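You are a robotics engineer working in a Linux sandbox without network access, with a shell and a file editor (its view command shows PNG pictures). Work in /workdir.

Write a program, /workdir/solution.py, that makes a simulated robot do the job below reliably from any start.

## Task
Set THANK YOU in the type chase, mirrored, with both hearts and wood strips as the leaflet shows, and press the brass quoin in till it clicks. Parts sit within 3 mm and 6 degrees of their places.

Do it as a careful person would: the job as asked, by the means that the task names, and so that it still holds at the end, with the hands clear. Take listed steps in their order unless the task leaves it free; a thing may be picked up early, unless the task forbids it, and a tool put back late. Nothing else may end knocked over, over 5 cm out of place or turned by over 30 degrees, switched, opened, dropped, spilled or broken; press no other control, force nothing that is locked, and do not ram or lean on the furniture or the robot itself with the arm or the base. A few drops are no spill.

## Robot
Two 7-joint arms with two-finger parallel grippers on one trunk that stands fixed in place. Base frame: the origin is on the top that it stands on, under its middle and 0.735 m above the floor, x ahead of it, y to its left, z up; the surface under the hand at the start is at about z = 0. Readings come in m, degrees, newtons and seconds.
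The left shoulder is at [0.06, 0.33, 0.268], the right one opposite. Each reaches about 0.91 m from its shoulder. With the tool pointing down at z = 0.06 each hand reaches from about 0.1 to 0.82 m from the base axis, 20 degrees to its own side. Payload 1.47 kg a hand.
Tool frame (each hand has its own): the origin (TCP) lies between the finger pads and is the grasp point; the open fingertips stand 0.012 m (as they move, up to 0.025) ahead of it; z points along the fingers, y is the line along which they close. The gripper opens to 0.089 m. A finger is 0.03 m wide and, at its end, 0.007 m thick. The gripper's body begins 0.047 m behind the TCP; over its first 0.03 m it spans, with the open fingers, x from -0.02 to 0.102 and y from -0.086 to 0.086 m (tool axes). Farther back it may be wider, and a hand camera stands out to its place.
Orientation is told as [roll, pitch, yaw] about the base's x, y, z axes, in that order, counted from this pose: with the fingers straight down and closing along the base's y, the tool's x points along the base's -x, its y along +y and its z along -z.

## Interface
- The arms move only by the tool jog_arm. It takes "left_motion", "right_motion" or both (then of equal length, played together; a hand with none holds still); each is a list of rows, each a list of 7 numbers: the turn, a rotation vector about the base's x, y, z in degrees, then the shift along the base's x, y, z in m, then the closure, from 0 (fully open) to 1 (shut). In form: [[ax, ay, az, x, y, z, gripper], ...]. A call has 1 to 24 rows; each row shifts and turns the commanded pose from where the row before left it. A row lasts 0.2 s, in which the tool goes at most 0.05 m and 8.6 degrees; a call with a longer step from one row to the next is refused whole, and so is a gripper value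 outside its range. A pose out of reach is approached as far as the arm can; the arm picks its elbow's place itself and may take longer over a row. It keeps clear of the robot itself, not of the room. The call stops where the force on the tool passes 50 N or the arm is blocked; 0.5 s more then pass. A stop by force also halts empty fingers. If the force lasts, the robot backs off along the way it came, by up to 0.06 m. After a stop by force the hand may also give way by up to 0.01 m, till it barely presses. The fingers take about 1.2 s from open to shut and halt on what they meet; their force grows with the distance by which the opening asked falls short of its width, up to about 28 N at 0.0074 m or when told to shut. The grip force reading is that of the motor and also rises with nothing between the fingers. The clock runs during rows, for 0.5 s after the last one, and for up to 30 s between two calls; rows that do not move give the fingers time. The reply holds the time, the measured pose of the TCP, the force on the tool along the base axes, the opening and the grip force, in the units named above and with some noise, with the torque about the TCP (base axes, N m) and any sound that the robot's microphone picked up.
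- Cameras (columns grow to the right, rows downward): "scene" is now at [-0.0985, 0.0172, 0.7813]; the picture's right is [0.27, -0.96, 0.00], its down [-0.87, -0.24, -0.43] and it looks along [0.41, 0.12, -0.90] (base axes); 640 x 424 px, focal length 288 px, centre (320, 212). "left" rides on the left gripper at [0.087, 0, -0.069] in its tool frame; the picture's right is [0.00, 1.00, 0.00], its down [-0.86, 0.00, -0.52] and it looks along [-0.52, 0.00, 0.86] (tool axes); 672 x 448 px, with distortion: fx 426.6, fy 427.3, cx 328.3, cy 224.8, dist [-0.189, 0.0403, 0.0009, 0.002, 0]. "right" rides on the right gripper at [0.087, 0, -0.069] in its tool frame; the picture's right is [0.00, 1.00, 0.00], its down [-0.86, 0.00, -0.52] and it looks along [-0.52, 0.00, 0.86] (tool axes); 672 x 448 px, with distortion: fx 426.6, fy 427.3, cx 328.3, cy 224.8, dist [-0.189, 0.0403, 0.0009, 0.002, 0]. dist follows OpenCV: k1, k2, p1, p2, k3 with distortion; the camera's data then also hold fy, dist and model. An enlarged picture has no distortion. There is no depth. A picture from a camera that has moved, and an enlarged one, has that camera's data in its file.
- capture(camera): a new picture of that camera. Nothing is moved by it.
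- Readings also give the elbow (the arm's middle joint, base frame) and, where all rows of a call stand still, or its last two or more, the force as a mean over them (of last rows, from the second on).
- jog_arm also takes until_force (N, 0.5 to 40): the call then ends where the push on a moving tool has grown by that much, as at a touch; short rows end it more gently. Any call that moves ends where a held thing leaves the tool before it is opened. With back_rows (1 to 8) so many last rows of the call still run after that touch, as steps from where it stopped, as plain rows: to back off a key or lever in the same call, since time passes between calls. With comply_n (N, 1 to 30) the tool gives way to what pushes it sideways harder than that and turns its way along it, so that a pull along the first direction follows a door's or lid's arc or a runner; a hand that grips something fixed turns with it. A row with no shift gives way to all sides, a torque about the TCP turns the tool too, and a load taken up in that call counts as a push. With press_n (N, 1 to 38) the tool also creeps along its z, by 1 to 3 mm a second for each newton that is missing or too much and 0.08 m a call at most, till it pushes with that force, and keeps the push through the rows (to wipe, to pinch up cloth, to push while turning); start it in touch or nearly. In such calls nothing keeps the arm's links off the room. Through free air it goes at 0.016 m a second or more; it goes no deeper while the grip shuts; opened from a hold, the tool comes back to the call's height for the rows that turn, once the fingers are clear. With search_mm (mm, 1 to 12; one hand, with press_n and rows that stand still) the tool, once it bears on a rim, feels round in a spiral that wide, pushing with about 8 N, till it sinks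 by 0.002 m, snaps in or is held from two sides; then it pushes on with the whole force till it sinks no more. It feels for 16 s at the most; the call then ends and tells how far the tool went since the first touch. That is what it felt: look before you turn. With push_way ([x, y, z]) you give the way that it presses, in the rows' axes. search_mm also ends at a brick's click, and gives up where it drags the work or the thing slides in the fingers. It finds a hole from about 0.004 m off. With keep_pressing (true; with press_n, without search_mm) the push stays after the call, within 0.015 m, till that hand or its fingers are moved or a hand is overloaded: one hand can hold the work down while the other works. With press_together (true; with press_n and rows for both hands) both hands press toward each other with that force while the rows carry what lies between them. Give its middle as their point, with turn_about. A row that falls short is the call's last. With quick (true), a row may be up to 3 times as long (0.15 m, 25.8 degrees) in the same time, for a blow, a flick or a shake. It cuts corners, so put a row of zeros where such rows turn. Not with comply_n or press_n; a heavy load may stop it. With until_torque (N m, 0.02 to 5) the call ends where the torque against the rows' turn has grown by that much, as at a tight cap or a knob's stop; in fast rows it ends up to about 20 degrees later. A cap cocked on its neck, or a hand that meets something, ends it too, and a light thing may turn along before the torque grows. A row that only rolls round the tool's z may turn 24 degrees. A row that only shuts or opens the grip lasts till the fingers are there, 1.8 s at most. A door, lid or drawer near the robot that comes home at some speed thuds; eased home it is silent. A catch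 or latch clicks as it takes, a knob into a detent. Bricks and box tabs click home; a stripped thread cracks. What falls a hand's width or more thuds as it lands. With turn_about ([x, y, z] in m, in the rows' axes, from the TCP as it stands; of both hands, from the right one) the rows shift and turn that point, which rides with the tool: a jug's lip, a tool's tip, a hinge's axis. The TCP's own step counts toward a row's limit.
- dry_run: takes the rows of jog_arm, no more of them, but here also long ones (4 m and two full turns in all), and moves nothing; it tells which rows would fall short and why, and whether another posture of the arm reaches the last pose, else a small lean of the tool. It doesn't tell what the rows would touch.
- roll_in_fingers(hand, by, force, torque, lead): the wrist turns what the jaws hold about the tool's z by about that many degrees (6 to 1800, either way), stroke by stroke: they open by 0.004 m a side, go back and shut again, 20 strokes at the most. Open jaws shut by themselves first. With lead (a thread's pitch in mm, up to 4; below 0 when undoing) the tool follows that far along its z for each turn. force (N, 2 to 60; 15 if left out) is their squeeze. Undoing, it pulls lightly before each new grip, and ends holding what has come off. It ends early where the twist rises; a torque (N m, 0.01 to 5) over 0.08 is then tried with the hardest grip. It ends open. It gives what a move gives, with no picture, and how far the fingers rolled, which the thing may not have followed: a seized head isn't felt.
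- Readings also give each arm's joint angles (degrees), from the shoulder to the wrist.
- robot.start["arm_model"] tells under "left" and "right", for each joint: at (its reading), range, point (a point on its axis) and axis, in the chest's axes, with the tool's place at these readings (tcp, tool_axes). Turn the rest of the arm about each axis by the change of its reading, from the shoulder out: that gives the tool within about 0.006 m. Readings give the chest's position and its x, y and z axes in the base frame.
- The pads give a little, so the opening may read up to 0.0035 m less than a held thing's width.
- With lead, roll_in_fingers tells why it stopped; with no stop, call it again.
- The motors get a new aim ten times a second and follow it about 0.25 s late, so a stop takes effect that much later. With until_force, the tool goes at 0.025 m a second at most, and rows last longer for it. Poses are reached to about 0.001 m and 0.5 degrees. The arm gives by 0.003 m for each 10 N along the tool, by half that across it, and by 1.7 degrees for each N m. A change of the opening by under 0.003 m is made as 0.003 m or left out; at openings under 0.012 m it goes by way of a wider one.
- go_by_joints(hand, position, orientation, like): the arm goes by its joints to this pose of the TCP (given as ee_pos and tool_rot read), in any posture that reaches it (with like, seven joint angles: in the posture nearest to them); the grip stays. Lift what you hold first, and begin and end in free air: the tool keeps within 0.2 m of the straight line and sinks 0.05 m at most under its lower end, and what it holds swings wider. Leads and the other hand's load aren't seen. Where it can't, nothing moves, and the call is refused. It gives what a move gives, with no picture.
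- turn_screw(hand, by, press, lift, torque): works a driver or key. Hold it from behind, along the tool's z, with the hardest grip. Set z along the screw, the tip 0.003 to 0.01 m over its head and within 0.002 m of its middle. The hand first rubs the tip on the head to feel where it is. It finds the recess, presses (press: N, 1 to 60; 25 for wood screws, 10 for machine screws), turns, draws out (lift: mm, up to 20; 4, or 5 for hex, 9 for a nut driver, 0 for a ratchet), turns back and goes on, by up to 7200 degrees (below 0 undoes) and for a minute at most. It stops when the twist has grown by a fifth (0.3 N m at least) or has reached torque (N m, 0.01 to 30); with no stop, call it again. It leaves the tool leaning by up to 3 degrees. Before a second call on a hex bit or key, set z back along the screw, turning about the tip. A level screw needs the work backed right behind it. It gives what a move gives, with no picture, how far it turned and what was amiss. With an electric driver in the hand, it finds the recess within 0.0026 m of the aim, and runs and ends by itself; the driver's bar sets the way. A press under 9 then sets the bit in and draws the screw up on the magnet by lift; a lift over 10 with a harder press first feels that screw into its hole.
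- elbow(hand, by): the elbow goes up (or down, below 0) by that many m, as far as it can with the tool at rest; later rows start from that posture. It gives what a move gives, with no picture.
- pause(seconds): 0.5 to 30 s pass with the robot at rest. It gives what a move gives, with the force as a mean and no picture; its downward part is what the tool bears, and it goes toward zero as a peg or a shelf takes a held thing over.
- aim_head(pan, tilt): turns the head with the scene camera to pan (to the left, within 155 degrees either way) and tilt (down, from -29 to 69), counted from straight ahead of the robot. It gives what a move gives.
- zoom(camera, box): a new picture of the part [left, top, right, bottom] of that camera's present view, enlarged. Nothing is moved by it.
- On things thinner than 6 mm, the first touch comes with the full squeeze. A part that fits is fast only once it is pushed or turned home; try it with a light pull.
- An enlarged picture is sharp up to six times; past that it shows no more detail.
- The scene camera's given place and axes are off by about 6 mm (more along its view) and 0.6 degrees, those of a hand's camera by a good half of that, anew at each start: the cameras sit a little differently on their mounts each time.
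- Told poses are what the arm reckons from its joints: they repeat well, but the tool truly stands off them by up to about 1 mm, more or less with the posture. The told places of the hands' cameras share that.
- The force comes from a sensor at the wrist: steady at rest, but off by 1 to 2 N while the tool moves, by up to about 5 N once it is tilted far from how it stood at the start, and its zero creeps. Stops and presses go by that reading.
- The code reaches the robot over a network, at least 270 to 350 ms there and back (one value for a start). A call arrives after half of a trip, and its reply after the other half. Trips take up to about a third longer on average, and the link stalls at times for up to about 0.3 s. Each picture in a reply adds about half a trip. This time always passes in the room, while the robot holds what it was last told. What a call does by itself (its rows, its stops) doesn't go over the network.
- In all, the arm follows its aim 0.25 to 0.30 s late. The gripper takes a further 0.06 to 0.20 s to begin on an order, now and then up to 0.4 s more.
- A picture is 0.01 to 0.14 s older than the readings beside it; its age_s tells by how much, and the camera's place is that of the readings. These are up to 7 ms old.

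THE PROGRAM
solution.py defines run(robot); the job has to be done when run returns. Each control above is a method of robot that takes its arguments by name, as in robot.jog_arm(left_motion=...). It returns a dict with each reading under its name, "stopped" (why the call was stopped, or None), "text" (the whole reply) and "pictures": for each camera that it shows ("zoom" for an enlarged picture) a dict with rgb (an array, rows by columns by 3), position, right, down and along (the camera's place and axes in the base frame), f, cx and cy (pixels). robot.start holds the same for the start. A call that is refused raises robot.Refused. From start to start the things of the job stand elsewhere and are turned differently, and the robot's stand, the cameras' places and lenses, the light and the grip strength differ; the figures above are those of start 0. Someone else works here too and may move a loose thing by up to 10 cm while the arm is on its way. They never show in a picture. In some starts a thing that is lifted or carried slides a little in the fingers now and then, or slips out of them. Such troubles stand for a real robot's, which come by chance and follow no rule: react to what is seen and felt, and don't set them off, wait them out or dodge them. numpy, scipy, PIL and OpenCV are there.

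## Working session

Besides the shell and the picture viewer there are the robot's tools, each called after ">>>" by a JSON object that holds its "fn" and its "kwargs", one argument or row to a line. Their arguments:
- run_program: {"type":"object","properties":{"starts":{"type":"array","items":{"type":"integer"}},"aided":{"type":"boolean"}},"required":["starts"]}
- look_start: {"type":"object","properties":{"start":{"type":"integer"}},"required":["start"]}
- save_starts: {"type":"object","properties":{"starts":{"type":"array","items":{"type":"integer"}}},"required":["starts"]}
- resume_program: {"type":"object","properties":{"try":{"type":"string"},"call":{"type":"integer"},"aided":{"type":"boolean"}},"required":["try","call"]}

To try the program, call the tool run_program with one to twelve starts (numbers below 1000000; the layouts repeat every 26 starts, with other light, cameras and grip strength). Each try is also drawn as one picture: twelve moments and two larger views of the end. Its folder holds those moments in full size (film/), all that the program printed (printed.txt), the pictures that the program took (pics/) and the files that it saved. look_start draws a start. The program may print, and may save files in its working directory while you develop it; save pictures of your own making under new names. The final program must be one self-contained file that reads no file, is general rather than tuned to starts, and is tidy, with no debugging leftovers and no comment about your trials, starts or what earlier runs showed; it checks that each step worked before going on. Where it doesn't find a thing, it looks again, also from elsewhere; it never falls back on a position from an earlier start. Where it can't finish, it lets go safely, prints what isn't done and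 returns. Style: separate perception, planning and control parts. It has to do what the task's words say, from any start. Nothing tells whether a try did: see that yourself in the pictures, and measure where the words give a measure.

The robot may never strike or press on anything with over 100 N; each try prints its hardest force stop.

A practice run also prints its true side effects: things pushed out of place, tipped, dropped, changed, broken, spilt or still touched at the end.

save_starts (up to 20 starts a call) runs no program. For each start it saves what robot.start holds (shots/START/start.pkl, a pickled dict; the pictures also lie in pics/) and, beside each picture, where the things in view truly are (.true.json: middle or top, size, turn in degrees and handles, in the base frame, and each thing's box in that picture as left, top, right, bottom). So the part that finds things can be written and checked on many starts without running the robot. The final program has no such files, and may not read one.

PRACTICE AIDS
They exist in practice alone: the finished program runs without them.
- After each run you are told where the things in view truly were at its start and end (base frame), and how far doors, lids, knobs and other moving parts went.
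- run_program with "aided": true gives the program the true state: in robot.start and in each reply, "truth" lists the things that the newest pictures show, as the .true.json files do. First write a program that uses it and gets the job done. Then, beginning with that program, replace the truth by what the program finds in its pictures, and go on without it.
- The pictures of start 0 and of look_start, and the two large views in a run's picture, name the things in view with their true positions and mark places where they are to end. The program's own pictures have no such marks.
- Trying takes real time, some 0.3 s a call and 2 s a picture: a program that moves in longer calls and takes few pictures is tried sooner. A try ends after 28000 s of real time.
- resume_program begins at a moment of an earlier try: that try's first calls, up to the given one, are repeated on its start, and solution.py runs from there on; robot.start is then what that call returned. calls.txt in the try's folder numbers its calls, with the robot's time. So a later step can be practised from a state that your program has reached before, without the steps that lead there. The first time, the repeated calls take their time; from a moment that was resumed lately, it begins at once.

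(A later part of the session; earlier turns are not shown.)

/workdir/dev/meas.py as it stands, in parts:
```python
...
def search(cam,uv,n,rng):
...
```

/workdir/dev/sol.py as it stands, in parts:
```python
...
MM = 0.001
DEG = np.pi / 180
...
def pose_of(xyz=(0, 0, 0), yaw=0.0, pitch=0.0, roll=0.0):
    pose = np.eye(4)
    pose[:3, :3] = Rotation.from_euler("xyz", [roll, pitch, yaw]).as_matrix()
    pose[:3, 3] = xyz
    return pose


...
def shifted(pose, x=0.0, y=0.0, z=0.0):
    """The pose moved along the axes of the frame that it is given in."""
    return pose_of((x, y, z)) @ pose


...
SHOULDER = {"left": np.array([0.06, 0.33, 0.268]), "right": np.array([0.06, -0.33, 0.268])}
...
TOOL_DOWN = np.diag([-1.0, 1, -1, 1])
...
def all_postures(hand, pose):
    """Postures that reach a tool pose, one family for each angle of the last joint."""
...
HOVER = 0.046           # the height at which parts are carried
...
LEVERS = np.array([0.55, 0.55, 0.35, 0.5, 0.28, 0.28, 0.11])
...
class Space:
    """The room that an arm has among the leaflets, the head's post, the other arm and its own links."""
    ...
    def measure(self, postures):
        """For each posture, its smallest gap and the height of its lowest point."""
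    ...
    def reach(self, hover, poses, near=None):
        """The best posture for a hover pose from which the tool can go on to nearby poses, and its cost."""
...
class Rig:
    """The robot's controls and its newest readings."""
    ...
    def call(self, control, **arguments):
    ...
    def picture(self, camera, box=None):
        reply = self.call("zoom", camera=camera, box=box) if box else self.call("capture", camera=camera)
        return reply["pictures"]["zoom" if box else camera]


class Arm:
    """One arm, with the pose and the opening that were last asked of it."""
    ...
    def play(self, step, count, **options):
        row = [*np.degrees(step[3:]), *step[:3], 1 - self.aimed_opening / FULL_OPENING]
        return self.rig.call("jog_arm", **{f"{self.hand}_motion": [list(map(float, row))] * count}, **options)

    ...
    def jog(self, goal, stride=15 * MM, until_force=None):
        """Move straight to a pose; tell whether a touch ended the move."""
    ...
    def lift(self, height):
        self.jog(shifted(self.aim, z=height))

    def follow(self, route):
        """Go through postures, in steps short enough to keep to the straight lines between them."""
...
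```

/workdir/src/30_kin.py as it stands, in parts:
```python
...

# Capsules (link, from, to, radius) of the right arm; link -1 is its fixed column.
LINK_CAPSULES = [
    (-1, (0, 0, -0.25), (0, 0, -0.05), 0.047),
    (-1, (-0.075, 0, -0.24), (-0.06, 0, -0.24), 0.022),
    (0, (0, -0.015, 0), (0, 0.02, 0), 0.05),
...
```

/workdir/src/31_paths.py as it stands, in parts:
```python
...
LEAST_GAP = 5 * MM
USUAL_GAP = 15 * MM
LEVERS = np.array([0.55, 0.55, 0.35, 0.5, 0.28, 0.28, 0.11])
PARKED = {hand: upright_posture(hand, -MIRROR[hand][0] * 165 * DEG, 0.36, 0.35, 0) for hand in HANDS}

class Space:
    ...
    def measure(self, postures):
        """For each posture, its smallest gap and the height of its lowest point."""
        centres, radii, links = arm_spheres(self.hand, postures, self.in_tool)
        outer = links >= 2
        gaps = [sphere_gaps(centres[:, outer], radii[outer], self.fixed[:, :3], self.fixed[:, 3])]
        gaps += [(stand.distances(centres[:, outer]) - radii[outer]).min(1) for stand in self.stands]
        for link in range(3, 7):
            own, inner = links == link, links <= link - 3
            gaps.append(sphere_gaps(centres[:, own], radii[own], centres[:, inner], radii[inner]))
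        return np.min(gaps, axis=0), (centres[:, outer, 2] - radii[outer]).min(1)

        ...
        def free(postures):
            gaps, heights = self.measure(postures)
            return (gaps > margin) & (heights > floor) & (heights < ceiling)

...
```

```bash
cd /workdir && cat src/41_job.py; cat dev/hook.py; cat dev/r1.py; cat build.py
```

```text
# =============================================================================
# Control: the job
# =============================================================================

TOUCH = 2.0             # newtons
MOST_SETBACKS = 12


def zoom_box(view, point, half_width):
    """The part of a picture that shows so much to either side of a point."""
    half = half_width * view.focal[0] / ((point - view.eye) @ view.pose[:3, 2]) * view.size / view.size[0]
    middle = np.clip(view.project(point), half, view.size - half)
    return np.r_[middle - half, middle + half].tolist()


class Typesetter:
    def __init__(self, robot):
        self.rig, self.world = Rig(robot), World()
        self.planner = Planner(self.world)
        self.arms = {hand: Arm(self.rig, hand) for hand in HANDS}
        self.arm = self.arms["left"]
        self.scene_correction = np.eye(4)
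        self.held = None
        self.done = []

    # ---- moving ----

    def travel(self, hand, posture):
        """Bring an empty hand to a posture while the other arm is parked."""
        if hand != self.arm.hand:
            self.travel(self.arm.hand, PARKED[self.arm.hand])
            self.arm = self.arms[hand]
        if abs((posture - self.arm.posture) * LEVERS).max() > 0.03 or apart(self.arm.pose, tool_pose(hand, posture)) > MM:
            route = self.planner.space(hand, self.arm.aimed_opening).route(self.arm.posture, posture)
            if not route:
                raise Setback(f"the {hand} arm finds no way")
            self.arm.follow(route)

    def park_both(self):
        """Take both arms out of the way, high above whatever stands on the table."""
        for arm in self.arms.values():
            arm.lift(max(0.35 - arm.pose[2, 3], 0))
        waiting = sorted(self.arms.values(), key=lambda arm: -abs(arm.pose[1, 3]))
        for arm in waiting * 2:
            space = Space(arm.hand, [], FULL_OPENING, (), self.arms[OTHER[arm.hand]].posture, ABOVE_LEAFLETS)
            route = arm in waiting and space.route(arm.posture, PARKED[arm.hand])
            if route:
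                arm.follow(route)
                waiting.remove(arm)
        if waiting:
            raise Failure("the arms are in each other's way")

    # ---- looking ----

    def scene_view(self, picture):
        return View(picture, self.scene_correction @ told_camera(picture))

    def scene_pictures(self):
        """The whole scene, the table ahead, and enlarged pieces of it."""
        whole = self.rig.picture("scene")
        view = self.scene_view(whole)
        boxes = [zoom_box(view, np.array([x, y, 0]), 0.32) for x in (0.1, 0.42) for y in (0.25, -0.25)]
        return [whole] + [self.rig.picture("scene", box) for box in [[120, 0, 520, 265], *boxes]]

    def sightings(self, view, blockers=()):
        return detect(view, [*PARTS, CHASE], view.middle, 0.42, [*blockers, *self.world.stands], FROM_AFAR)

    def scene_sightings(self, pictures):
        return [thing for picture in pictures[1:] for thing in self.sightings(self.scene_view(picture))]

    def prepare(self):
        """Calibrate the cameras and find everything."""
        self.park_both()
        self.rig.call("aim_head", pan=0, tilt=62)
        pictures = self.scene_pictures()
        rough = self.scene_sightings(pictures)
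        if not rough:
            raise Failure("none of the job's things is to be seen")
        middle = np.median([thing.pose[:2, 3] for thing in rough], axis=0)
        close = []
        for hand, arm in self.arms.items():
            outward = middle - SHOULDER[hand][:2]
            reach = np.clip(np.linalg.norm(outward) + 0.14, 0.36, 0.62)
            arm.follow([upright_posture(hand, np.arctan2(outward[1], outward[0]), reach, 0.33, 0)])
            picture = self.rig.picture(hand)
            arm.mount = hand_camera_mount(picture, FULL_OPENING)
            close += self.sightings(View(picture, arm.pose @ arm.mount), [arm.fingers])
            arm.follow([PARKED[hand]])
        self.scene_correction = camera_correction(told_camera(pictures[0]), rough, close)
        self.world.stands = find_stands(self.scene_view(pictures[1]))
        self.survey(close + self.scene_sightings(pictures))

    def survey(self, sightings):
        """Take stock, and look from elsewhere while something is missing."""
        self.world.take_stock(sightings)
        for hand, bearing in itertools.product(HANDS, (110, 30, -45)):
            if self.world.missing():
                self.travel(hand, upright_posture(hand, -MIRROR[hand][0] * bearing * DEG, 0.33, 0.33, 0))
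                self.arm.set_opening(FULL_OPENING)
                sightings += self.sightings(self.arm.look(), [self.arm.fingers])
                self.world.take_stock(sightings)

    # ---- handling parts ----

    def pick_up(self, transfer):
        part, grip = transfer.part, transfer.grip
        self.arms[transfer.hand].set_opening(grip.opening)
        self.travel(transfer.hand, transfer.pick)
        arm, expected = self.arm, part.pose
        if part not in self.world.note_loose(arm.look(), expected[:3, 3], [arm.fingers]):
            raise Setback(f"the {part.shape.name} is not where it was")
        tool = part.likenesses()[transfer.turned] @ grip.tool
        if apart(part.pose, expected) > 0.01 or abs(part.pose - expected).max() > 0.15:
            return False
        arm.jog(shifted(tool, z=0.03))
        if arm.feel((0, 0, -0.03), 3.0) and arm.pose[2, 3] > tool[2, 3] + 2 * MM:
            arm.lift(HOVER)
            raise Setback(f"something is in the way of the fingers at the {part.shape.name}")
        arm.set_opening(0.0)
        self.held = transfer
        self.check_grip()
        arm.lift(HOVER)
        self.check_grip()
        return True

    def check_grip(self):
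        if not -4 * MM < self.arm.opening - self.held.grip.width < 2 * MM:
            raise Setback(f"the hand does not hold the {self.held.part.shape.name}")

    def carry(self, transfer):
        """Bring the held part over its goal; return a view from there and the tool's pose in the part."""
        arm, shape = self.arm, transfer.part.shape
        route = self.planner.carrying_route(arm.hand, shape, transfer.grip, arm.posture, transfer.put)
        if not route:
            raise Setback(f"there is no way to carry the {shape.name}")
        arm.follow(route)
        self.check_grip()
        view = arm.look()
        spread = [4 * MM, 1.5 * MM, 4 * MM, 0.5 * DEG, 6 * DEG, 0.7 * DEG]
        held = locate(view, Thing(shape, arm.pose @ inverse(transfer.grip.tool)), spread, [arm.fingers])
        return view, held

    def release(self, grip):
        self.arm.set_opening(grip.width + 5 * MM)
        self.held = None

    def set_down(self, transfer, in_part):
        arm = self.arm
        arm.jog(shifted(transfer.spot @ in_part, z=0.03))
        arm.feel((0, 0, -0.034), TOUCH)
        self.release(transfer.grip)
        arm.lift(HOVER)
        transfer.part.pose = transfer.spot

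    def lower_to(self, height, in_part):
        """Lower the held part until its foot is at a height; it must meet nothing well above that."""
        foot = (self.arm.aim @ inverse(in_part))[2, 3]
        self.arm.feel((0, 0, height - foot), TOUCH)
        return (self.arm.pose @ inverse(in_part))[2, 3]

    def seat(self, slot, transfer, in_part):
        arm, chase = self.arm, self.world.chase.pose
        entry = chase @ entry_pose(slot)
        arm.jog(shifted(entry @ in_part, z=0.028))
        if slot.shape.glyph:
            last = slot.pose[0, 3] - slot.shape.size[0] / 2 < -CHASE_INSIDE[0] / 2 + 5 * MM
            self.lower_to(CHASE_RIM + 3 * MM if last else CHASE_FLOOR + 1.5 * MM, in_part)
            arm.feel(chase[:3, 0] * 6 * MM, TOUCH, 0.5 * MM)
            if last:
                self.lower_to(CHASE_FLOOR + 1.5 * MM, in_part)
            arm.feel(chase[:3, 1] * 6 * MM, TOUCH, 0.5 * MM)
        foot = self.lower_to(entry[2, 3] - 3 * MM, in_part)
        self.release(transfer.grip)
        arm.lift(HOVER - CHASE_FLOOR)
        self.world.loose.remove(transfer.part)
        self.world.seated[slot] = Thing(slot.shape, shifted(slot.pose, y=-STRIP_GAP * (slot.shape is STRIP)))

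    def bring(self, slot):
        transfer = self.planner.transfer(slot, self.arm.hand)
        if not transfer:
            raise Setback(f"no hand can bring the {slot.shape.name}")
        if not self.pick_up(transfer):
            return
        view, held = self.carry(transfer)
        in_part = inverse(held.pose) @ self.arm.pose
        if transfer.spot is not None:
            self.set_down(transfer, in_part)
        else:
            self.world.note_chase(view, [self.arm.fingers, held])
            self.seat(slot, transfer, in_part)
            self.inspect(slot)

    def inspect(self, slot):
        view = self.arm.look()
        self.world.note_chase(view, [self.arm.fingers])
        return self.world.note_seated(view, slot, [self.arm.fingers])

    def push_home(self, slot):
        touch = self.planner.touch(slot, self.arm.hand)
        if not touch:
            raise Setback(f"no hand can push the {slot.shape.name} home")
        self.arms[touch.hand].set_opening(touch.opening)
        self.travel(touch.hand, touch.posture)
        self.inspect(slot)
        arm, chase = self.arm, self.world.chase.pose
        start, end = chase @ touch.start, chase @ touch.end
        if slot.shape is STRIP:
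            arm.jog(shifted(start, z=0.02))
            arm.feel((0, 0, -0.02), TOUCH)
            arm.feel(end[:3, 3] - start[:3, 3] + chase[:3, 1] * 3 * MM, 4.0, MM)
            arm.jog(shifted(arm.aim, *(-chase[:3, 1] * 2 * MM)))
            arm.lift(HOVER - CHASE_FLOOR)
        else:
            arm.jog(start)
            arm.feel((0, 0, -0.014), TOUCH, MM)
            for force in (10, 20, 30, 38):
                reply = arm.play(np.zeros(6), 6, press_n=force)
                if "click" in reply["text"]:
                    break
            arm.aim = arm.pose
            arm.lift(0.03)
        self.world.seated[slot] = slot
        self.inspect(slot)

    def work(self):
        self.prepare()
        for slot in SLOTS:
            while slot not in self.world.seated:
                self.bring(slot)
            if not slot.shape.glyph:
                self.push_home(slot)
        self.travel(self.arm.hand, PARKED[self.arm.hand])


def run(robot):
    Typesetter(robot).work()
# ---- dev hooks ----
import pickle,time,traceback,re
np.set_printoptions(suppress=True,linewidth=200,precision=1)
SV=np.array([1e3]*3+[1/DEG]*3)
LOG=open('log.txt','w'); CTX={'n':0,'job':None}
def log(*a): print(*a,file=LOG,flush=True)
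def f1(v): return '['+' '.join(f'{x:.1f}' for x in v)+']'
def wrap(cls,name,after=None,before=None):
    f=getattr(cls,name)
    def g(self,*a,**k):
        if before: before(self,*a,**k)
        r=f(self,*a,**k)
        if after: after(self,r,*a,**k)
        return r
    setattr(cls,name,g)
def _call(self,r,control,**k):
    CTX['n']+=1; CTX['truth']=r.get('truth') or CTX.get('truth')
    for l in r['text'].split('\n'):
        if control in('jog_arm','go_by_joints') and not re.match(r'(clock|left_|right_|chest|head pan|\w+ joints allow|.*as much as was asked|$)',l): log('   !',CTX['n'],control,l[:260])
    if control=='go_by_joints':
        d=np.array(r[k['hand']+'_joint angles'])-k['like']
        if abs(d[[1,3,4,5,6]]).max()>8 or abs(d[0]+d[2])>8: log('   ! posture',CTX['n'],f1(k['like']),f1(d))
wrap(Rig,'call',_call)
def inchase(arm):
    w=CTX['job'].world
    return f1(apply(inverse(w.chase.pose),arm.pose[:3,3])*1e3) if w.chase else ''
def _feel(self,r,shift,force,stride=0): log('    feel',CTX['n'],f1(np.array(shift)*1e3),'T' if r else '-',inchase(self),self.reading('contact_force'))
wrap(Arm,'feel',_feel)
def _init(self,r,robot): CTX['job']=self
wrap(Typesetter,'__init__',_init)
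def _tr(self,t,slot,*a,**k):
    log(slot.shape.name,CTX['n'],'none' if not t else f"{t.hand} cost {t.cost:.1f} from {f1(t.part.pose[:2,3]*1e3)} "+(f'spot {f1(t.spot[:2,3]*1e3)} pitch {tilt_of(t.grip.tool@TOOL_DOWN)/DEG:.0f}' if t.spot is not None else '')+f' q {np.degrees(t.pick).round().astype(int).tolist()} {np.degrees(t.put).round().astype(int).tolist()}')
wrap(Planner,'transfer',_tr)
def _carry(self,r,t): log('  held',CTX['n'],f1(as_vector(t.grip.tool@inverse(self.arm.pose)@r[1].pose)*SV),f'{r[1].support:.2f} open {self.arm.opening*1e3:.1f}')
wrap(Typesetter,'carry',_carry)
def _seated(self,r,view,slot,*a,**k): log('  seated',CTX['n'],slot.shape.name,f1(as_vector(inverse(slot.pose)@r.pose)*SV),f'{r.support:.2f} chase',f1([*self.chase.pose[:2,3]*1e3,yaw_of(self.chase.pose)/DEG]))
wrap(World,'note_seated',_seated)
def errs(w):
    E=[]
    for t in CTX['job'].rig.robot.start.get('truth') or []:
        m=[np.linalg.norm(p.pose[:2,3]-t['centre'][:2])*1e3 for p in w.loose+w.stands+[w.chase] if (p.shape.name in t['name'] and len(p.shape.name)>1) or f'letter {p.shape.name.lower()} ' in t['name']]
        if m: E.append(f"{t['name'].replace('letter ','')[:6]}:{min(m):.0f}" if min(m)>3.5 else '.')
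    return ''.join(E)
def _stock(self,r,parts): log('stock',CTX['n'],'missing',[s.name for s in self.missing()],'stands',[f1([*s.pose[:2,3]*1e3,yaw_of(s.pose)/DEG]) for s in self.stands],' '.join(f'{p.shape.name}:{p.support:.2f}' for p in self.loose if p.support<0.9),'corr',f1(as_vector(CTX['job'].scene_correction)*SV),'err',errs(self))
wrap(World,'take_stock',_stock)
def _look(self,v):
    j=CTX['job']; w=j.world
    nm=lambda t:(t.shape.name,t.pose)
    pickle.dump(dict(rgb=(v.rgb*100).clip(0,255).astype(np.uint8),glare=v.glare>0,pose=v.pose,focal=v.focal,centre=v.centre,dist=v.distortion,tool=self.pose,opening=self.opening,truth=CTX.get('truth'),
       chase=w.chase.pose,stands=[s.pose for s in w.stands],loose=[nm(t) for t in w.loose],seated=[nm(w.in_chase(t)) for t in w.seated.values()]),open(f"v{CTX['n']:03d}.pkl",'wb'))
wrap(Arm,'look',_look)
_run=run
def run(robot):
    t0=time.process_time()
    try: _run(robot)
    except Exception as e: log('CRASH',repr(e),[(f.name,f.lineno) for f in traceback.extract_tb(e.__traceback__) if f.name!='g']); print('CRASH',repr(e)[:150])
    log('cpu',round(time.process_time()-t0),'calls',CTX['n'])
import re
def run(robot):
    rig=Rig(robot); a=Arm(rig,'right'); a.aimed_opening=0.05
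    out=open('log.txt','w')
    def P(*k): print(*k,file=out,flush=True)
    a.jog(pose_of((0.2,0.1,0.12),np.pi)@TOOL_DOWN)
    def row(A,Bp): return [*map(float,np.degrees(Rotation.from_matrix(Bp[:3,:3]@A[:3,:3].T).as_rotvec())),*map(float,Bp[:3,3]-A[:3,3]),0.44]
    for nm,B,azs,rs in (('left',SHOULDER['left'],(-100,-65,-30,0),(0.14,0.15,0.16,0.175,0.19,0.22)),('post',np.zeros(3),(-50,0,50),(0.11,0.125,0.14,0.16,0.19))):
      for az in np.radians(azs):
        u=np.array([np.cos(az),np.sin(az),0]); res=[]
        yaw=az-np.pi/2 if nm=='left' else az+np.pi/2
        q,c=Space('right',[],0.05).reach(pose_of((*(B+0.25*u)[:2],0.13),yaw)@TOOL_DOWN,[]); a.follow(Space('right',[],0.05).route(a.posture,q))
        for r in rs:
            T=pose_of((*(B+r*u)[:2],0.13),yaw)@TOOL_DOWN
            t=robot.dry_run(right_motion=[row(a.aim,T),row(T,shifted(T,z=-0.14))])['text']
            m=re.search(r'\(row (\d): (.*?); short by ([\d.]+)',t)
            res.append(f'{r}:'+(f"{m[1]}/{(float(m[3])-0.01)*1e3:.0f}/{m[2][-8:]}" if m else 'ok'))
        P(nm,round(az/DEG),*res)
import sys,glob
src=''.join(open(f).read() for f in sorted(glob.glob('/workdir/src/*.py')))
src=src.rstrip()+'\n'
open('/workdir/dev/sol.py','w').write(src)
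for f in sys.argv[1:]: src+='\n\n'+open(f).read()
open('/workdir/solution.py','w').write(src)
compile(src,'solution.py','exec')
print(src.count('\n'),'lines')
```

View /workdir/start0/pics/000_scene.png

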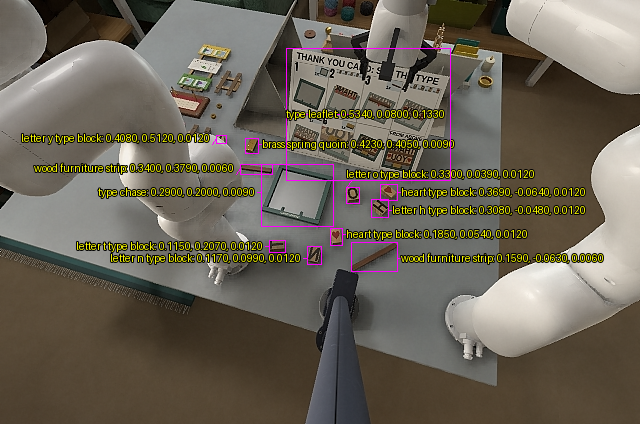

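```bash
cd /workdir && cat > dev/r1.py <<'EOF'
import re,pickle
def run(robot):
    rig=Rig(robot); a=Arm(rig,'right'); a.aimed_opening=0.05
    out=open('log.txt','w'); data=[]
    def P(*k): print(*k,file=out,flush=True)
    a.jog(pose_of((0.2,0.1,0.12),np.pi)@TOOL_DOWN)
    def row(A,Bp): return [*map(float,np.degrees(Rotation.from_matrix(Bp[:3,:3]@A[:3,:3].T).as_rotvec())),*map(float,Bp[:3,3]-A[:3,3]),0.44]
    sp=Space('right',[],0.05)
    for nm,B,azs in (('left',SHOULDER['left'],(-75,-45,-20)),('post',np.zeros(3),(-40,0,45))):
      for az in np.radians(azs):
        u=np.array([np.cos(az),np.sin(az),0]); res=[]
        r0=0.22 if nm=='left' else 0.2
        for dy in (0,45,90,135,180):
          yaw=az+np.radians(dy)*(-1 if nm=='left' else 1)
          q,c=sp.reach(pose_of((*(B+r0*u)[:2],0.10),yaw)@TOOL_DOWN,[],a.posture)
          route=q is not None and sp.route(a.posture,q)
          if not route: res.append(f'{dy}:none'); continue
          a.follow(route)
          for z in (0.037,0.07):
            T=pose_of((*(B+r0*u)[:2],z),yaw)@TOOL_DOWN
            E=pose_of((*(B+0.06*u)[:2],z),yaw)@TOOL_DOWN
            t=robot.dry_run(right_motion=[row(a.aim,T),row(T,E)])['text']
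            m=re.search(r'\(row (\d): (.*?); short by ([\d.]+)',t)
            if m and m[1]=='2':
                r=0.06+float(m[3]); Tr=pose_of((*(B+r*u)[:2],z),yaw)@TOOL_DOWN
                Q=all_postures('right',Tr); qq=Q[cdist(Q*LEVERS,q[None]*LEVERS).argmin()]
                res.append(f'{dy}/{z}: r={r*1e3:.0f} gap={sp.measure(qq[None])[0][0]*1e3:.0f} {m[2][-8:]};'); data.append((nm,az,dy,z,r,qq,m[2]))
            else: res.append(f'{dy}/{z}: {m and m[0]}')
        P(nm,round(az/DEG),*res)
    pickle.dump(data,open('data.pkl','wb'))
EOF
python3 build.py dev/r1.py
```

```text
1644 lines
```

>>> {"fn": "resume_program", "kwargs": {
  "try": "015_start2",
  "call": 57,
  "aided": true
}}

```text
start 2: the program ran to its end; ended at 249 s after 100 calls; force stops 0; side effects: none; picture: runs/019_start2/film.png
truly, at the start (base frame, m): type chase middle [0.28, 0.133, 0.009], turned -88.0 degrees; letter t type block middle [0.112, 0.2, 0.012], turned -178.0 degrees; letter h type block middle [0.354, -0.066, 0.012], turned -14.0 degrees; letter a type block middle [0.092, 0.117, 0.012], turned 136.0 degrees; letter n type block middle [0.252, -0.039, 0.012], turned -79.0 degrees; letter k type block middle [0.307, 0.35, 0.012], turned 154.0 degrees; wood furniture strip middle [0.197, 0.315, 0.006], turned -53.0 degrees; heart type block middle [0.37, -0.168, 0.012], turned -73.0 degrees; letter y type block middle [0.424, 0.269, 0.012], turned -111.0 degrees; letter o type block middle [0.17, -0.133, 0.012], turned 92.0 degrees; letter u type block middle [0.36, -0.004, 0.012], turned -2.0 degrees; heart type block middle [0.184, -0.05, 0.012], turned -38.0 degrees; wood furniture strip middle [0.262, -0.243, 0.006], turned -128.0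 degrees; brass spring quoin middle [0.373, 0.336, 0.009], turned 102.0 degrees; type leaflet middle [0.534, -0.02, 0.133], turned -90.0 degrees; chipboard spacer middle [0.395, 0.475, 0.011], turned -90.0 degrees
truly, at the end (base frame, m): type chase middle [0.28, 0.133, 0.009], turned -88.0 degrees; letter t type block middle [0.112, 0.2, 0.012], turned -178.0 degrees; letter h type block middle [0.354, -0.066, 0.012], turned -14.0 degrees; letter a type block middle [0.092, 0.117, 0.012], turned 136.0 degrees; letter n type block middle [0.252, -0.039, 0.012], turned -79.0 degrees; letter k type block middle [0.307, 0.35, 0.012], turned 154.0 degrees; wood furniture strip middle [0.197, 0.315, 0.006], turned -53.0 degrees; letter y type block middle [0.424, 0.269, 0.012], turned -111.0 degrees; letter o type block middle [0.17, -0.133, 0.012], turned 92.0 degrees; letter u type block middle [0.36, -0.004, 0.012], turned -2.0 degrees; heart type block middle [0.184, -0.05, 0.012], turned -38.0 degrees; wood furniture strip middle [0.262, -0.243, 0.006], turned -128.0 degrees; brass spring quoin middle [0.373, 0.336, 0.009], turned 102.0 degrees; type leaflet middle [0.534, -0.02, 0.133], turned -90.0 degrees; chipboard spacer middle [0.395, 0.475, 0.011], turned -90.0 degrees; spacer rest middle [0.395, 0.498, 0.005], turned -90.0 degrees
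```

```bash
cd /workdir && cat runs/019_start2/log.txt
```

```text
left -75 0/0.037: r=171 gap=7 t's body; 0/0.07: r=171 gap=7 t's body; 45/0.037: r=116 gap=13 ther arm; 45/0.07: r=120 gap=15 ther arm; 90/0.037: r=145 gap=24 t's body; 90/0.07: r=136 gap=15 t's body; 135/0.037: r=120 gap=18 ther arm; 135/0.07: r=120 gap=17 ther arm; 180/0.037: r=119 gap=5 ther arm; 180/0.07: r=120 gap=6 ther arm;
left -45 0/0.037: r=176 gap=12 t's body; 0/0.07: r=176 gap=12 t's body; 45/0.037: r=125 gap=19 t's body; 45/0.07: r=130 gap=22 ther arm; 90/0.037: r=154 gap=33 t's body; 90/0.07: r=141 gap=20 t's body; 135/0.037: r=126 gap=30 t's body; 135/0.07: r=130 gap=30 ther arm; 180/0.037: r=122 gap=8 t's body; 180/0.07: r=130 gap=16 ther arm;
left -20 0/0.037: r=180 gap=16 t's body; 0/0.07: r=180 gap=16 t's body; 45/0.037: r=130 gap=22 t's body; 45/0.07: r=129 gap=21 ther arm; 90/0.037: r=158 gap=37 t's body; 90/0.07: r=145 gap=24 t's body; 135/0.037: r=125 gap=29 t's body; 135/0.07: r=129 gap=22 ther arm; 180/0.037: r=128 gap=14 t's body; 180/0.07: r=129 gap=15 ther arm;
post -40 0/0.037: r=127 gap=-22 t's body; 0/0.07: r=117 gap=-6 t's body; 45/0.037: r=86 gap=-23 t's body; 45/0.07: r=86 gap=-14 t's body; 90/0.037: r=108 gap=-7 t's body; 90/0.07: r=89 gap=-13 t's body; 135/0.037: r=86 gap=-11 t's body; 135/0.07: r=86 gap=7 t's body; 180/0.037: r=71 gap=-20 t's body; 180/0.07: r=64 gap=-12 t's body;
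post 0 0/0.037: r=123 gap=-30 t's body; 0/0.07: r=114 gap=-6 t's body; 45/0.037: r=86 gap=-27 t's body; 45/0.07: r=86 gap=-13 t's body; 90/0.037: r=108 gap=-28 t's body; 90/0.07: r=88 gap=-32 t's body; 135/0.037: r=86 gap=-27 t's body; 135/0.07: r=86 gap=-13 t's body; 180/0.037: r=70 gap=-25 t's body; 180/0.07: None
post 45 0/0.037: r=127 gap=-20 t's body; 0/0.07: r=118 gap=-5 t's body; 45/0.037: r=86 gap=-9 t's body; 45/0.07: r=88 gap=9 t's body; 90/0.037: r=108 gap=-4 t's body; 90/0.07: r=89 gap=-11 t's body; 135/0.037: r=86 gap=-20 t's body; 135/0.07: r=86 gap=-14 t's body; 180/0.037: r=72 gap=-17 t's body; 180/0.07: r=66 gap=-8 t's body;
```

```bash
cd /workdir && python3 - <<'EOF'
import re
p='src/30_kin.py'; s=open(p).read()
s=s.replace('''# Capsules (link, from, to, radius) of the right arm; link -1 is its fixed column.
LINK_CAPSULES = [
    (-1, (0, 0, -0.25), (0, 0, -0.05), 0.047),
''','''# Capsules (link, from, to, radius) of the right arm.
# Link -1 is its fixed column, with the room around it that the robot itself keeps free.
LINK_CAPSULES = [
    (-1, (0, 0, -0.16), (0, 0, -0.07), 0.068),
    (-1, (0, 0, -0.23), (0, 0, -0.195), 0.08),
''')
open(p,'w').write(s)
p='src/31_paths.py'; s=open(p).read()
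s=s.replace('''USUAL_GAP = 15 * MM
''','''USUAL_GAP = 15 * MM
STAND_DOUBT = 7 * MM    # how far a leaflet may be from where it was seen
''')
s=s.replace("radii[outer]).min(1) for stand in self.stands]","radii[outer]).min(1) - STAND_DOUBT for stand in self.stands]")
open(p,'w').write(s)
EOF
python3 build.py dev/hook.py; cat dev/p1.py; cat dev/v.py
```

```text
1674 lines
from t import *
def world_of(s):
    TT=json.load(open(f'truth{s}.json')); TR=things_of(TT); w=World()
    w.chase=[t for t in TR if t.shape is CHASE][0]; w.loose=[t for t in TR if t.shape not in(CHASE,STAND)]
    lf=things_of([t for t in TT if t['name']=='type leaflet'])
    w.stands=lf+[Thing(STAND,l.pose@pose_of((-.372,.21,0) if s==20 else (-.326,.166,0),-np.pi/2)) for l in lf]
    w.places=[t.pose[:2,3] for t in w.loose+[w.chase]]
    return w
if __name__=='__main__':
  for s in map(int,sys.argv[1:]):
    w=world_of(s); P=Planner(w); busy='left'; q=dict(PARKED); out=[]; t0=time.time()
    def go(h,p,op):
        global busy
        if h!=busy and q[busy] is not PARKED[busy]:
            if not P.space(busy,0.05).route(q[busy],PARKED[busy]): out.append('NOPARK')
            q[busy]=PARKED[busy]
        r=P.space(h,op).route(q[h],p); busy=h
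        if not r: out.append('NOROUTE')
        q[h]=p
    for slot in SLOTS:
        if not any(p.shape is slot.shape for p in w.loose): out.append(slot.shape.name+'?'); continue
        for k in range(3):
            t=P.transfer(slot,busy)
            if not t: out.append(slot.shape.name+':FAIL'); w.loose.remove([p for p in w.loose if p.shape is slot.shape][0]); break
            go(t.hand,t.pick,t.grip.opening); q[t.hand]=t.put
            odd=max(abs(t.pick[4]),abs(t.put[4]))/DEG; pit=tilt_of(t.grip.tool@TOOL_DOWN)/DEG
            if t.spot is not None or t.cost>0.8: out.append(f"{slot.shape.name}:{t.hand[0]}{'>' if t.spot is not None else ''}{t.cost:.1f}"+(f'w{odd:.0f}' if odd>20 else '')+(f'p{pit:.0f}' if pit>1 else ''))
            if t.spot is None: w.loose.remove(t.part); break
            t.part.pose=t.spot
        w.seated[slot]=slot
        if not slot.shape.glyph:
            u=P.touch(slot,busy)
            if not u: out.append('NOTOUCH')
            else:
                go(u.hand,u.posture,u.opening)
                if u.cost>0.5: out.append(f'touch{u.cost:.1f}')
    print(s,f'{time.time()-t0:.0f}s',*out,flush=True)
from t import *
SH={**BLOCKS,'strip':STRIP,'quoin':QUOIN}
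def rd(n):
    return sorted(glob.glob(f'/workdir/runs/{n}*'))[0] if '/' not in str(n) else n
def vload(f):
    D=load(f); v=View.__new__(View); v.pose,v.focal,v.centre,v.distortion=D['pose'],D['focal'],D['centre'],D['dist']
    v.rgb=(D['rgb']+0.5).astype(np.float32)/100; v.glare=D['glare'].astype(np.float32); v.size=np.array(v.rgb.shape[1::-1])
    w=World(); w.chase=Thing(CHASE,D['chase']); w.stands=[Thing(STAND,p) for p in D['stands']]; w.loose=[Thing(SH[n],p) for n,p in D['loose']]
    for slot,(n,p) in zip(SLOTS,D['seated']): w.seated[slot]=Thing(SH[n],inverse(D['chase'])@p)
    return v,w,Thing(fingers_shape(D['opening']),D['tool']),D
if __name__=='__main__':
    d=rd(sys.argv[1]); fs=sorted(glob.glob(d+'/v*.pkl')); ims=[]
    sel=[fs[int(a)] if a[0]=='-' else f'{d}/v{int(a):03d}.pkl' for a in sys.argv[2:]] or fs
    for f in sel:
        v,w,fg,D=vload(f); T=[w.chase,*w.loose,*map(w.in_chase,w.seated.values()),*w.stands]
        im=draw(v,T,T+[fg],text=False); cv2.putText(im,f[-7:-4],(5,20),0,0.7,(0,255,255),2); ims.append(im)
    sheet(ims,cols=min(3,len(ims)),sc=0.9)
def pics(d):
    out=[]
    for f in sorted(glob.glob(rd(d)+'/pics/*.json')):
        if 'true' in f: continue
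        p=json.load(open(f)); g=glob.glob(f[:-5]+'.png')+glob.glob(f[:-5]+'.jpg')
        p['rgb']=cv2.imread(g[0])[...,::-1].copy(); p['file']=f.split('/')[-1]; out.append(p)
    return out
```

>>> {"fn": "run_program", "kwargs": {
  "starts": [2],
  "aided": true
}}

```text
start 2: the program ran to its end; ended at 125 s after 59 calls; force stops 0; side effects: none; picture: runs/020_start2/film.png
truly, at the start (base frame, m): type chase middle [0.28, 0.133, 0.009], turned -88.0 degrees; letter t type block middle [0.112, 0.2, 0.012], turned -178.0 degrees; letter h type block middle [0.354, -0.066, 0.012], turned -14.0 degrees; letter a type block middle [0.092, 0.117, 0.012], turned 136.0 degrees; letter n type block middle [0.252, -0.039, 0.012], turned -79.0 degrees; letter k type block middle [0.307, 0.35, 0.012], turned 154.0 degrees; wood furniture strip middle [0.197, 0.315, 0.006], turned -53.0 degrees; heart type block middle [0.37, -0.168, 0.012], turned -73.0 degrees; letter y type block middle [0.424, 0.269, 0.012], turned -111.0 degrees; letter o type block middle [0.17, -0.133, 0.012], turned 92.0 degrees; letter u type block middle [0.36, -0.004, 0.012], turned -2.0 degrees; heart type block middle [0.184, -0.05, 0.012], turned -38.0 degrees; wood furniture strip middle [0.262, -0.243, 0.006], turned -128.0 degrees; brass spring quoin middle [0.373, 0.336, 0.009], turned 102.0 degrees; type leaflet middle [0.534, -0.02, 0.133], turned -90.0 degrees; chipboard spacer middle [0.395, 0.475, 0.011], turned -90.0 degrees
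truly, at the end (base frame, m): type chase middle [0.28, 0.133, 0.009], turned -88.0 degrees; letter t type block middle [0.156, 0.177, 0.012], turned -135.0 degrees; letter h type block middle [0.354, -0.066, 0.012], turned -14.0 degrees; letter a type block middle [0.092, 0.117, 0.012], turned 136.0 degrees; letter n type block middle [0.252, -0.039, 0.012], turned -79.0 degrees; letter k type block middle [0.307, 0.35, 0.012], turned 154.0 degrees; wood furniture strip middle [0.197, 0.315, 0.006], turned -53.0 degrees; heart type block middle [0.37, -0.168, 0.012], turned -73.0 degrees; letter y type block middle [0.424, 0.269, 0.012], turned -111.0 degrees; letter o type block middle [0.17, -0.133, 0.012], turned 92.0 degrees; letter u type block middle [0.36, -0.004, 0.012], turned -2.0 degrees; heart type block middle [0.184, -0.05, 0.012], turned -38.0 degrees; wood furniture strip middle [0.262, -0.243, 0.006], turned -128.0 degrees; brass spring quoin middle [0.373, 0.336, 0.009], turned 102.0 degrees; type leaflet middle [0.534, -0.02, 0.133], turned -90.0 degrees; chipboard spacer middle [0.395, 0.475, 0.011], turned -90.0 degrees
CRASH Setback('the left arm was stopped: stopped (left hand): the held thing left the tool; the commanded pose is now the measured one')
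```

```bash
cd /workdir && cat runs/020_start2/log.txt; tail -n 22 runs/020_start2/calls.txt | cut -c1-260
```

```text
stock 45 missing [] stands ['[536.4 -16.7 -90.5]', '[700.1 309.8 179.5]']  corr [-9.5 5.3 -5.8 0.4 0.5 -0.5] err ...a type:8.k type:6wood f:4.y type:4....brass :6type l:4
T 45 left cost 3.1 from [112.7 200.9] spot [287.7 133.4] pitch 30 q [-78, -22, 0, 165, 6, 66, 7] [-44, 8, 6, 133, -5, 69, -4]
    feel 56 [0.0 0.0 -30.0] - [-62.3 -165.7 33.3] [1.6, -0.5, -0.6]
   ! 59 go_by_joints stopped (left hand): the held thing left the tool; the commanded pose is now the measured one
   ! posture 59 [44.1 8.4 -6.5 132.9 5.0 68.6 4.4] [17.2 -10.4 -3.7 11.1 -4.4 -0.6 -3.4]
CRASH Setback('the left arm was stopped: stopped (left hand): the held thing left the tool; the commanded pose is now the measured one') [('run', 1672), ('run', 1615), ('work', 1608), ('bring', 1563), ('carry', 1515), ('follow', 1377)]
cpu 14 calls 59
38 75.2 s go_by_joints
39 75.5 s capture
40 79.3 s go_by_joints
41 81.1 s go_by_joints
42 84.0 s go_by_joints
43 85.7 s go_by_joints
44 88.2 s go_by_joints
45 90.0 s go_by_joints
46 99.1 s jog_arm
47 101.0 s go_by_joints
48 103.6 s go_by_joints
49 105.3 s go_by_joints
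50 107.8 s go_by_joints
51 109.6 s go_by_joints
52 112.2 s go_by_joints
53 113.9 s go_by_joints
54 114.3 s capture
55 116.1 s jog_arm
56 120.2 s jog_arm
57 121.8 s jog_arm
58 123.5 s jog_arm
59 125.2 s go_by_joints
```

View /workdir/runs/020_start2/film.png

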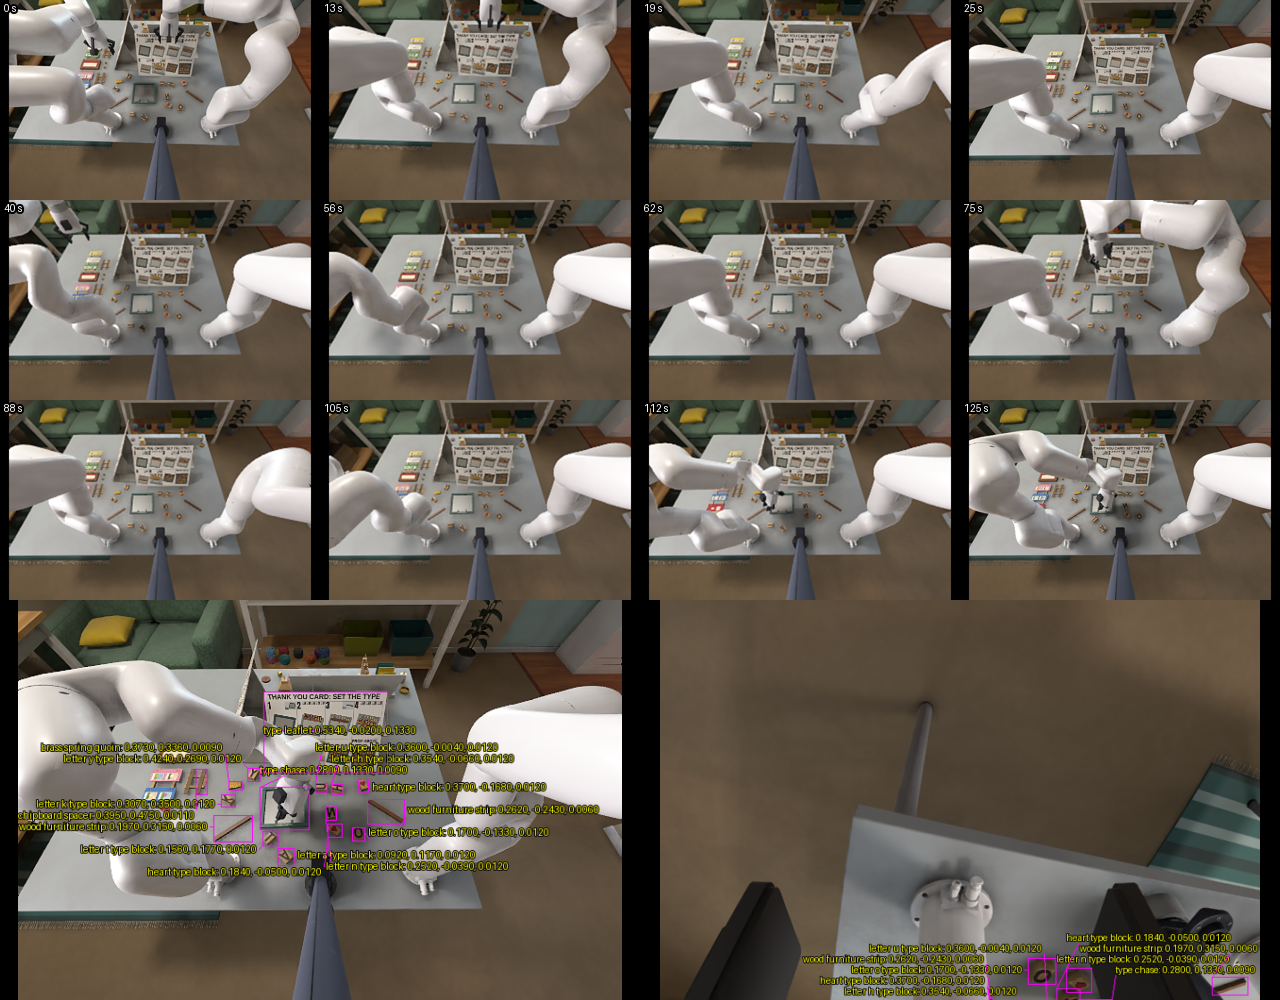

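```bash
cd /workdir && cat > dev/r2.py <<'EOF'
def run(robot):
    rig=Rig(robot); a=Arm(rig,'left'); out=open('log.txt','w')
    def P(*k): print(*k,file=out,flush=True)
    def st(n):
        r=rig.readings; P(n,r['clock'],r['left_ee_pos'],r['left_tool_rot'],r['left_grip_width'],r['left_gripper_force'],r['left_contact_force'],r['stopped'])
    st('start'); rig.picture('left')
    a.aimed_opening=0.0; r=a.play(np.zeros(6),1); st('closed'); P(r['text'][-400:])
    rig.picture('left')
    a.lift(HOVER); st('lifted'); r=rig.call('capture',camera='left'); P([t for t in r['truth'] if 'letter t' in t['name']])
    for k in range(4):
        rig.call('pause',seconds=1.0); st('pause')
    r=rig.call('capture',camera='left'); P([t for t in r['truth'] if 'letter t' in t['name']])
    try:
        for k in range(3):
            a.jog(shifted(a.aim,0.02,-0.01)); st('jog')
    except Exception as e: P(e)
    r=rig.call('capture',camera='left'); P([t for t in r['truth'] if 'letter t' in t['name']])
EOF
python3 build.py dev/r2.py
```

```text
1634 lines
```

>>> {"fn": "resume_program", "kwargs": {
  "try": "020_start2",
  "call": 56,
  "aided": true
}}

```text
start 2: the program ran to its end; ended at 137 s after 13 calls; force stops 0; side effects: none; picture: runs/021_start2/film.png
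truly, at the start (base frame, m): type chase middle [0.28, 0.133, 0.009], turned -88.0 degrees; letter t type block middle [0.112, 0.2, 0.012], turned -178.0 degrees; letter h type block middle [0.354, -0.066, 0.012], turned -14.0 degrees; letter a type block middle [0.092, 0.117, 0.012], turned 136.0 degrees; letter n type block middle [0.252, -0.039, 0.012], turned -79.0 degrees; letter k type block middle [0.307, 0.35, 0.012], turned 154.0 degrees; wood furniture strip middle [0.197, 0.315, 0.006], turned -53.0 degrees; heart type block middle [0.37, -0.168, 0.012], turned -73.0 degrees; letter y type block middle [0.424, 0.269, 0.012], turned -111.0 degrees; letter o type block middle [0.17, -0.133, 0.012], turned 92.0 degrees; letter u type block middle [0.36, -0.004, 0.012], turned -2.0 degrees; heart type block middle [0.184, -0.05, 0.012], turned -38.0 degrees; wood furniture strip middle [0.262, -0.243, 0.006], turned -128.0 degrees; brass spring quoin middle [0.373, 0.336, 0.009], turned 102.0 degrees; type leaflet middle [0.534, -0.02, 0.133], turned -90.0 degrees; chipboard spacer middle [0.395, 0.475, 0.011], turned -90.0 degrees
truly, at the end (base frame, m): type chase middle [0.28, 0.133, 0.009], turned -88.0 degrees; letter t type block middle [0.14, 0.185, 0.012], turned -160.0 degrees; letter h type block middle [0.354, -0.066, 0.012], turned -14.0 degrees; letter a type block middle [0.092, 0.117, 0.012], turned 136.0 degrees; letter n type block middle [0.252, -0.039, 0.012], turned -79.0 degrees; letter k type block middle [0.307, 0.35, 0.012], turned 154.0 degrees; wood furniture strip middle [0.197, 0.315, 0.006], turned -53.0 degrees; heart type block middle [0.37, -0.168, 0.012], turned -73.0 degrees; letter o type block middle [0.17, -0.133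, 0.012], turned 92.0 degrees; letter u type block middle [0.36, -0.004, 0.012], turned -2.0 degrees; heart type block middle [0.184, -0.05, 0.012], turned -38.0 degrees; wood furniture strip middle [0.262, -0.243, 0.006], turned -128.0 degrees; brass spring quoin middle [0.373, 0.336, 0.009], turned 102.0 degrees; chipboard spacer middle [0.395, 0.475, 0.011], turned -90.0 degrees; spacer rest middle [0.395, 0.498, 0.005], turned -90.0 degrees; type leaflet middle [0.534, -0.02, 0.133], turned -90.0 degrees
```

```bash
cd /workdir && cat runs/021_start2/log.txt | cut -c1-420; ls runs/021_start2/pics; cat mont.py
```

```text
start 120.2 [0.1133, 0.1889, 0.0332] [0.1, -29.8, 91.1] 0.0345 0.0 [1.6, -0.5, -0.6] None
closed 122.2 [0.1133, 0.1889, 0.0334] [0.1, -29.8, 91.1] 0.0261 27.8 [1.5, -0.3, -0.5] None
14, 0.03, 0.14]
right_torque: [-0.04, 0.04, -0.01]
right_grip_width: 0.0887
right_gripper_force: 0.1
right_joint angles: [-159.8, -23.0, -4.0, 119.4, -1.4, 83.6, 1.7]
right_elbow: [0.1208, -0.3041, 0.558]
left joints allow a turn about the tool's z of: [170.0, -190.0]
chest position: [0.0001, 0.0001, 0.268]
chest axes: [[1.0, 0.0, 0.0], [0.0, 1.0, 0.0], [0.0, 0.0, 1.0]]
head pan, tilt: [0.0, 61.9]
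lifted 124.3 [0.1126, 0.1894, 0.0791] [0.0, -30.0, 91.1] 0.0261 27.4 [1.5, -0.5, -0.9] None
[{'name': 'letter t type block', 'centre': [0.112, 0.201, 0.058], 'size': [0.026, 0.042, 0.023], 'yaw': -179.0, 'tilt': 0, 'foot_top_z': [0.046, 0.069]}]
pause 126.7 [0.1126, 0.1893, 0.0792] [0.0, -30.0, 91.1] 0.0261 27.8 [1.6, -0.6, -0.9] None
pause 128.6 [0.1126, 0.1893, 0.0792] [0.0, -30.0, 91.1] 0.0261 27.4 [1.5, -0.6, -0.8] None
pause 130.4 [0.1126, 0.1893, 0.0792] [0.0, -30.0, 91.1] 0.0261 27.8 [1.6, -0.4, -0.9] None
pause 132.3 [0.1126, 0.1893, 0.0792] [0.0, -30.0, 91.1] 0.0261 27.6 [1.6, -0.6, -0.9] None
[{'name': 'letter t type block', 'centre': [0.112, 0.201, 0.057], 'size': [0.026, 0.042, 0.023], 'yaw': -179.0, 'tilt': 0, 'foot_top_z': [0.046, 0.069]}]
jog 134.9 [0.1322, 0.1791, 0.0788] [0.0, -30.0, 91.1] 0.0261 27.9 [1.7, -0.6, -0.8] None
the left hand did not get there: stopped in row 2 (left hand): the held thing left the tool; the commanded pose is now the measured one
[{'name': 'letter t type block', 'centre': [0.14, 0.185, 0.012], 'size': [0.026, 0.042, 0.023], 'yaw': -160.0, 'tilt': 0, 'foot_top_z': [0.0, 0.023]}]
075_left.json
075_left.png
077_left.json
077_left.png
079_left.json
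079_left.png
085_left.json
085_left.png
089_left.json
089_left.png
import sys,cv2,numpy as np
out=sys.argv[1]; cols=int(sys.argv[2]); sc=float(sys.argv[3]); fs=sys.argv[4:]
ims=[]
for f in fs:
    im=cv2.imread(f); im=cv2.resize(im,(int(672*sc),int(448*sc)),interpolation=cv2.INTER_AREA if sc<1 else cv2.INTER_CUBIC)
    cv2.putText(im,'/'.join(f.replace('/pics','').split('/')[-2:]),(3,14),0,0.45,(0,255,255),1); ims.append(im)
while len(ims)%cols: ims.append(ims[0]*0)
cv2.imwrite(out,np.vstack([np.hstack(ims[i:i+cols]) for i in range(0,len(ims),cols)]))
```

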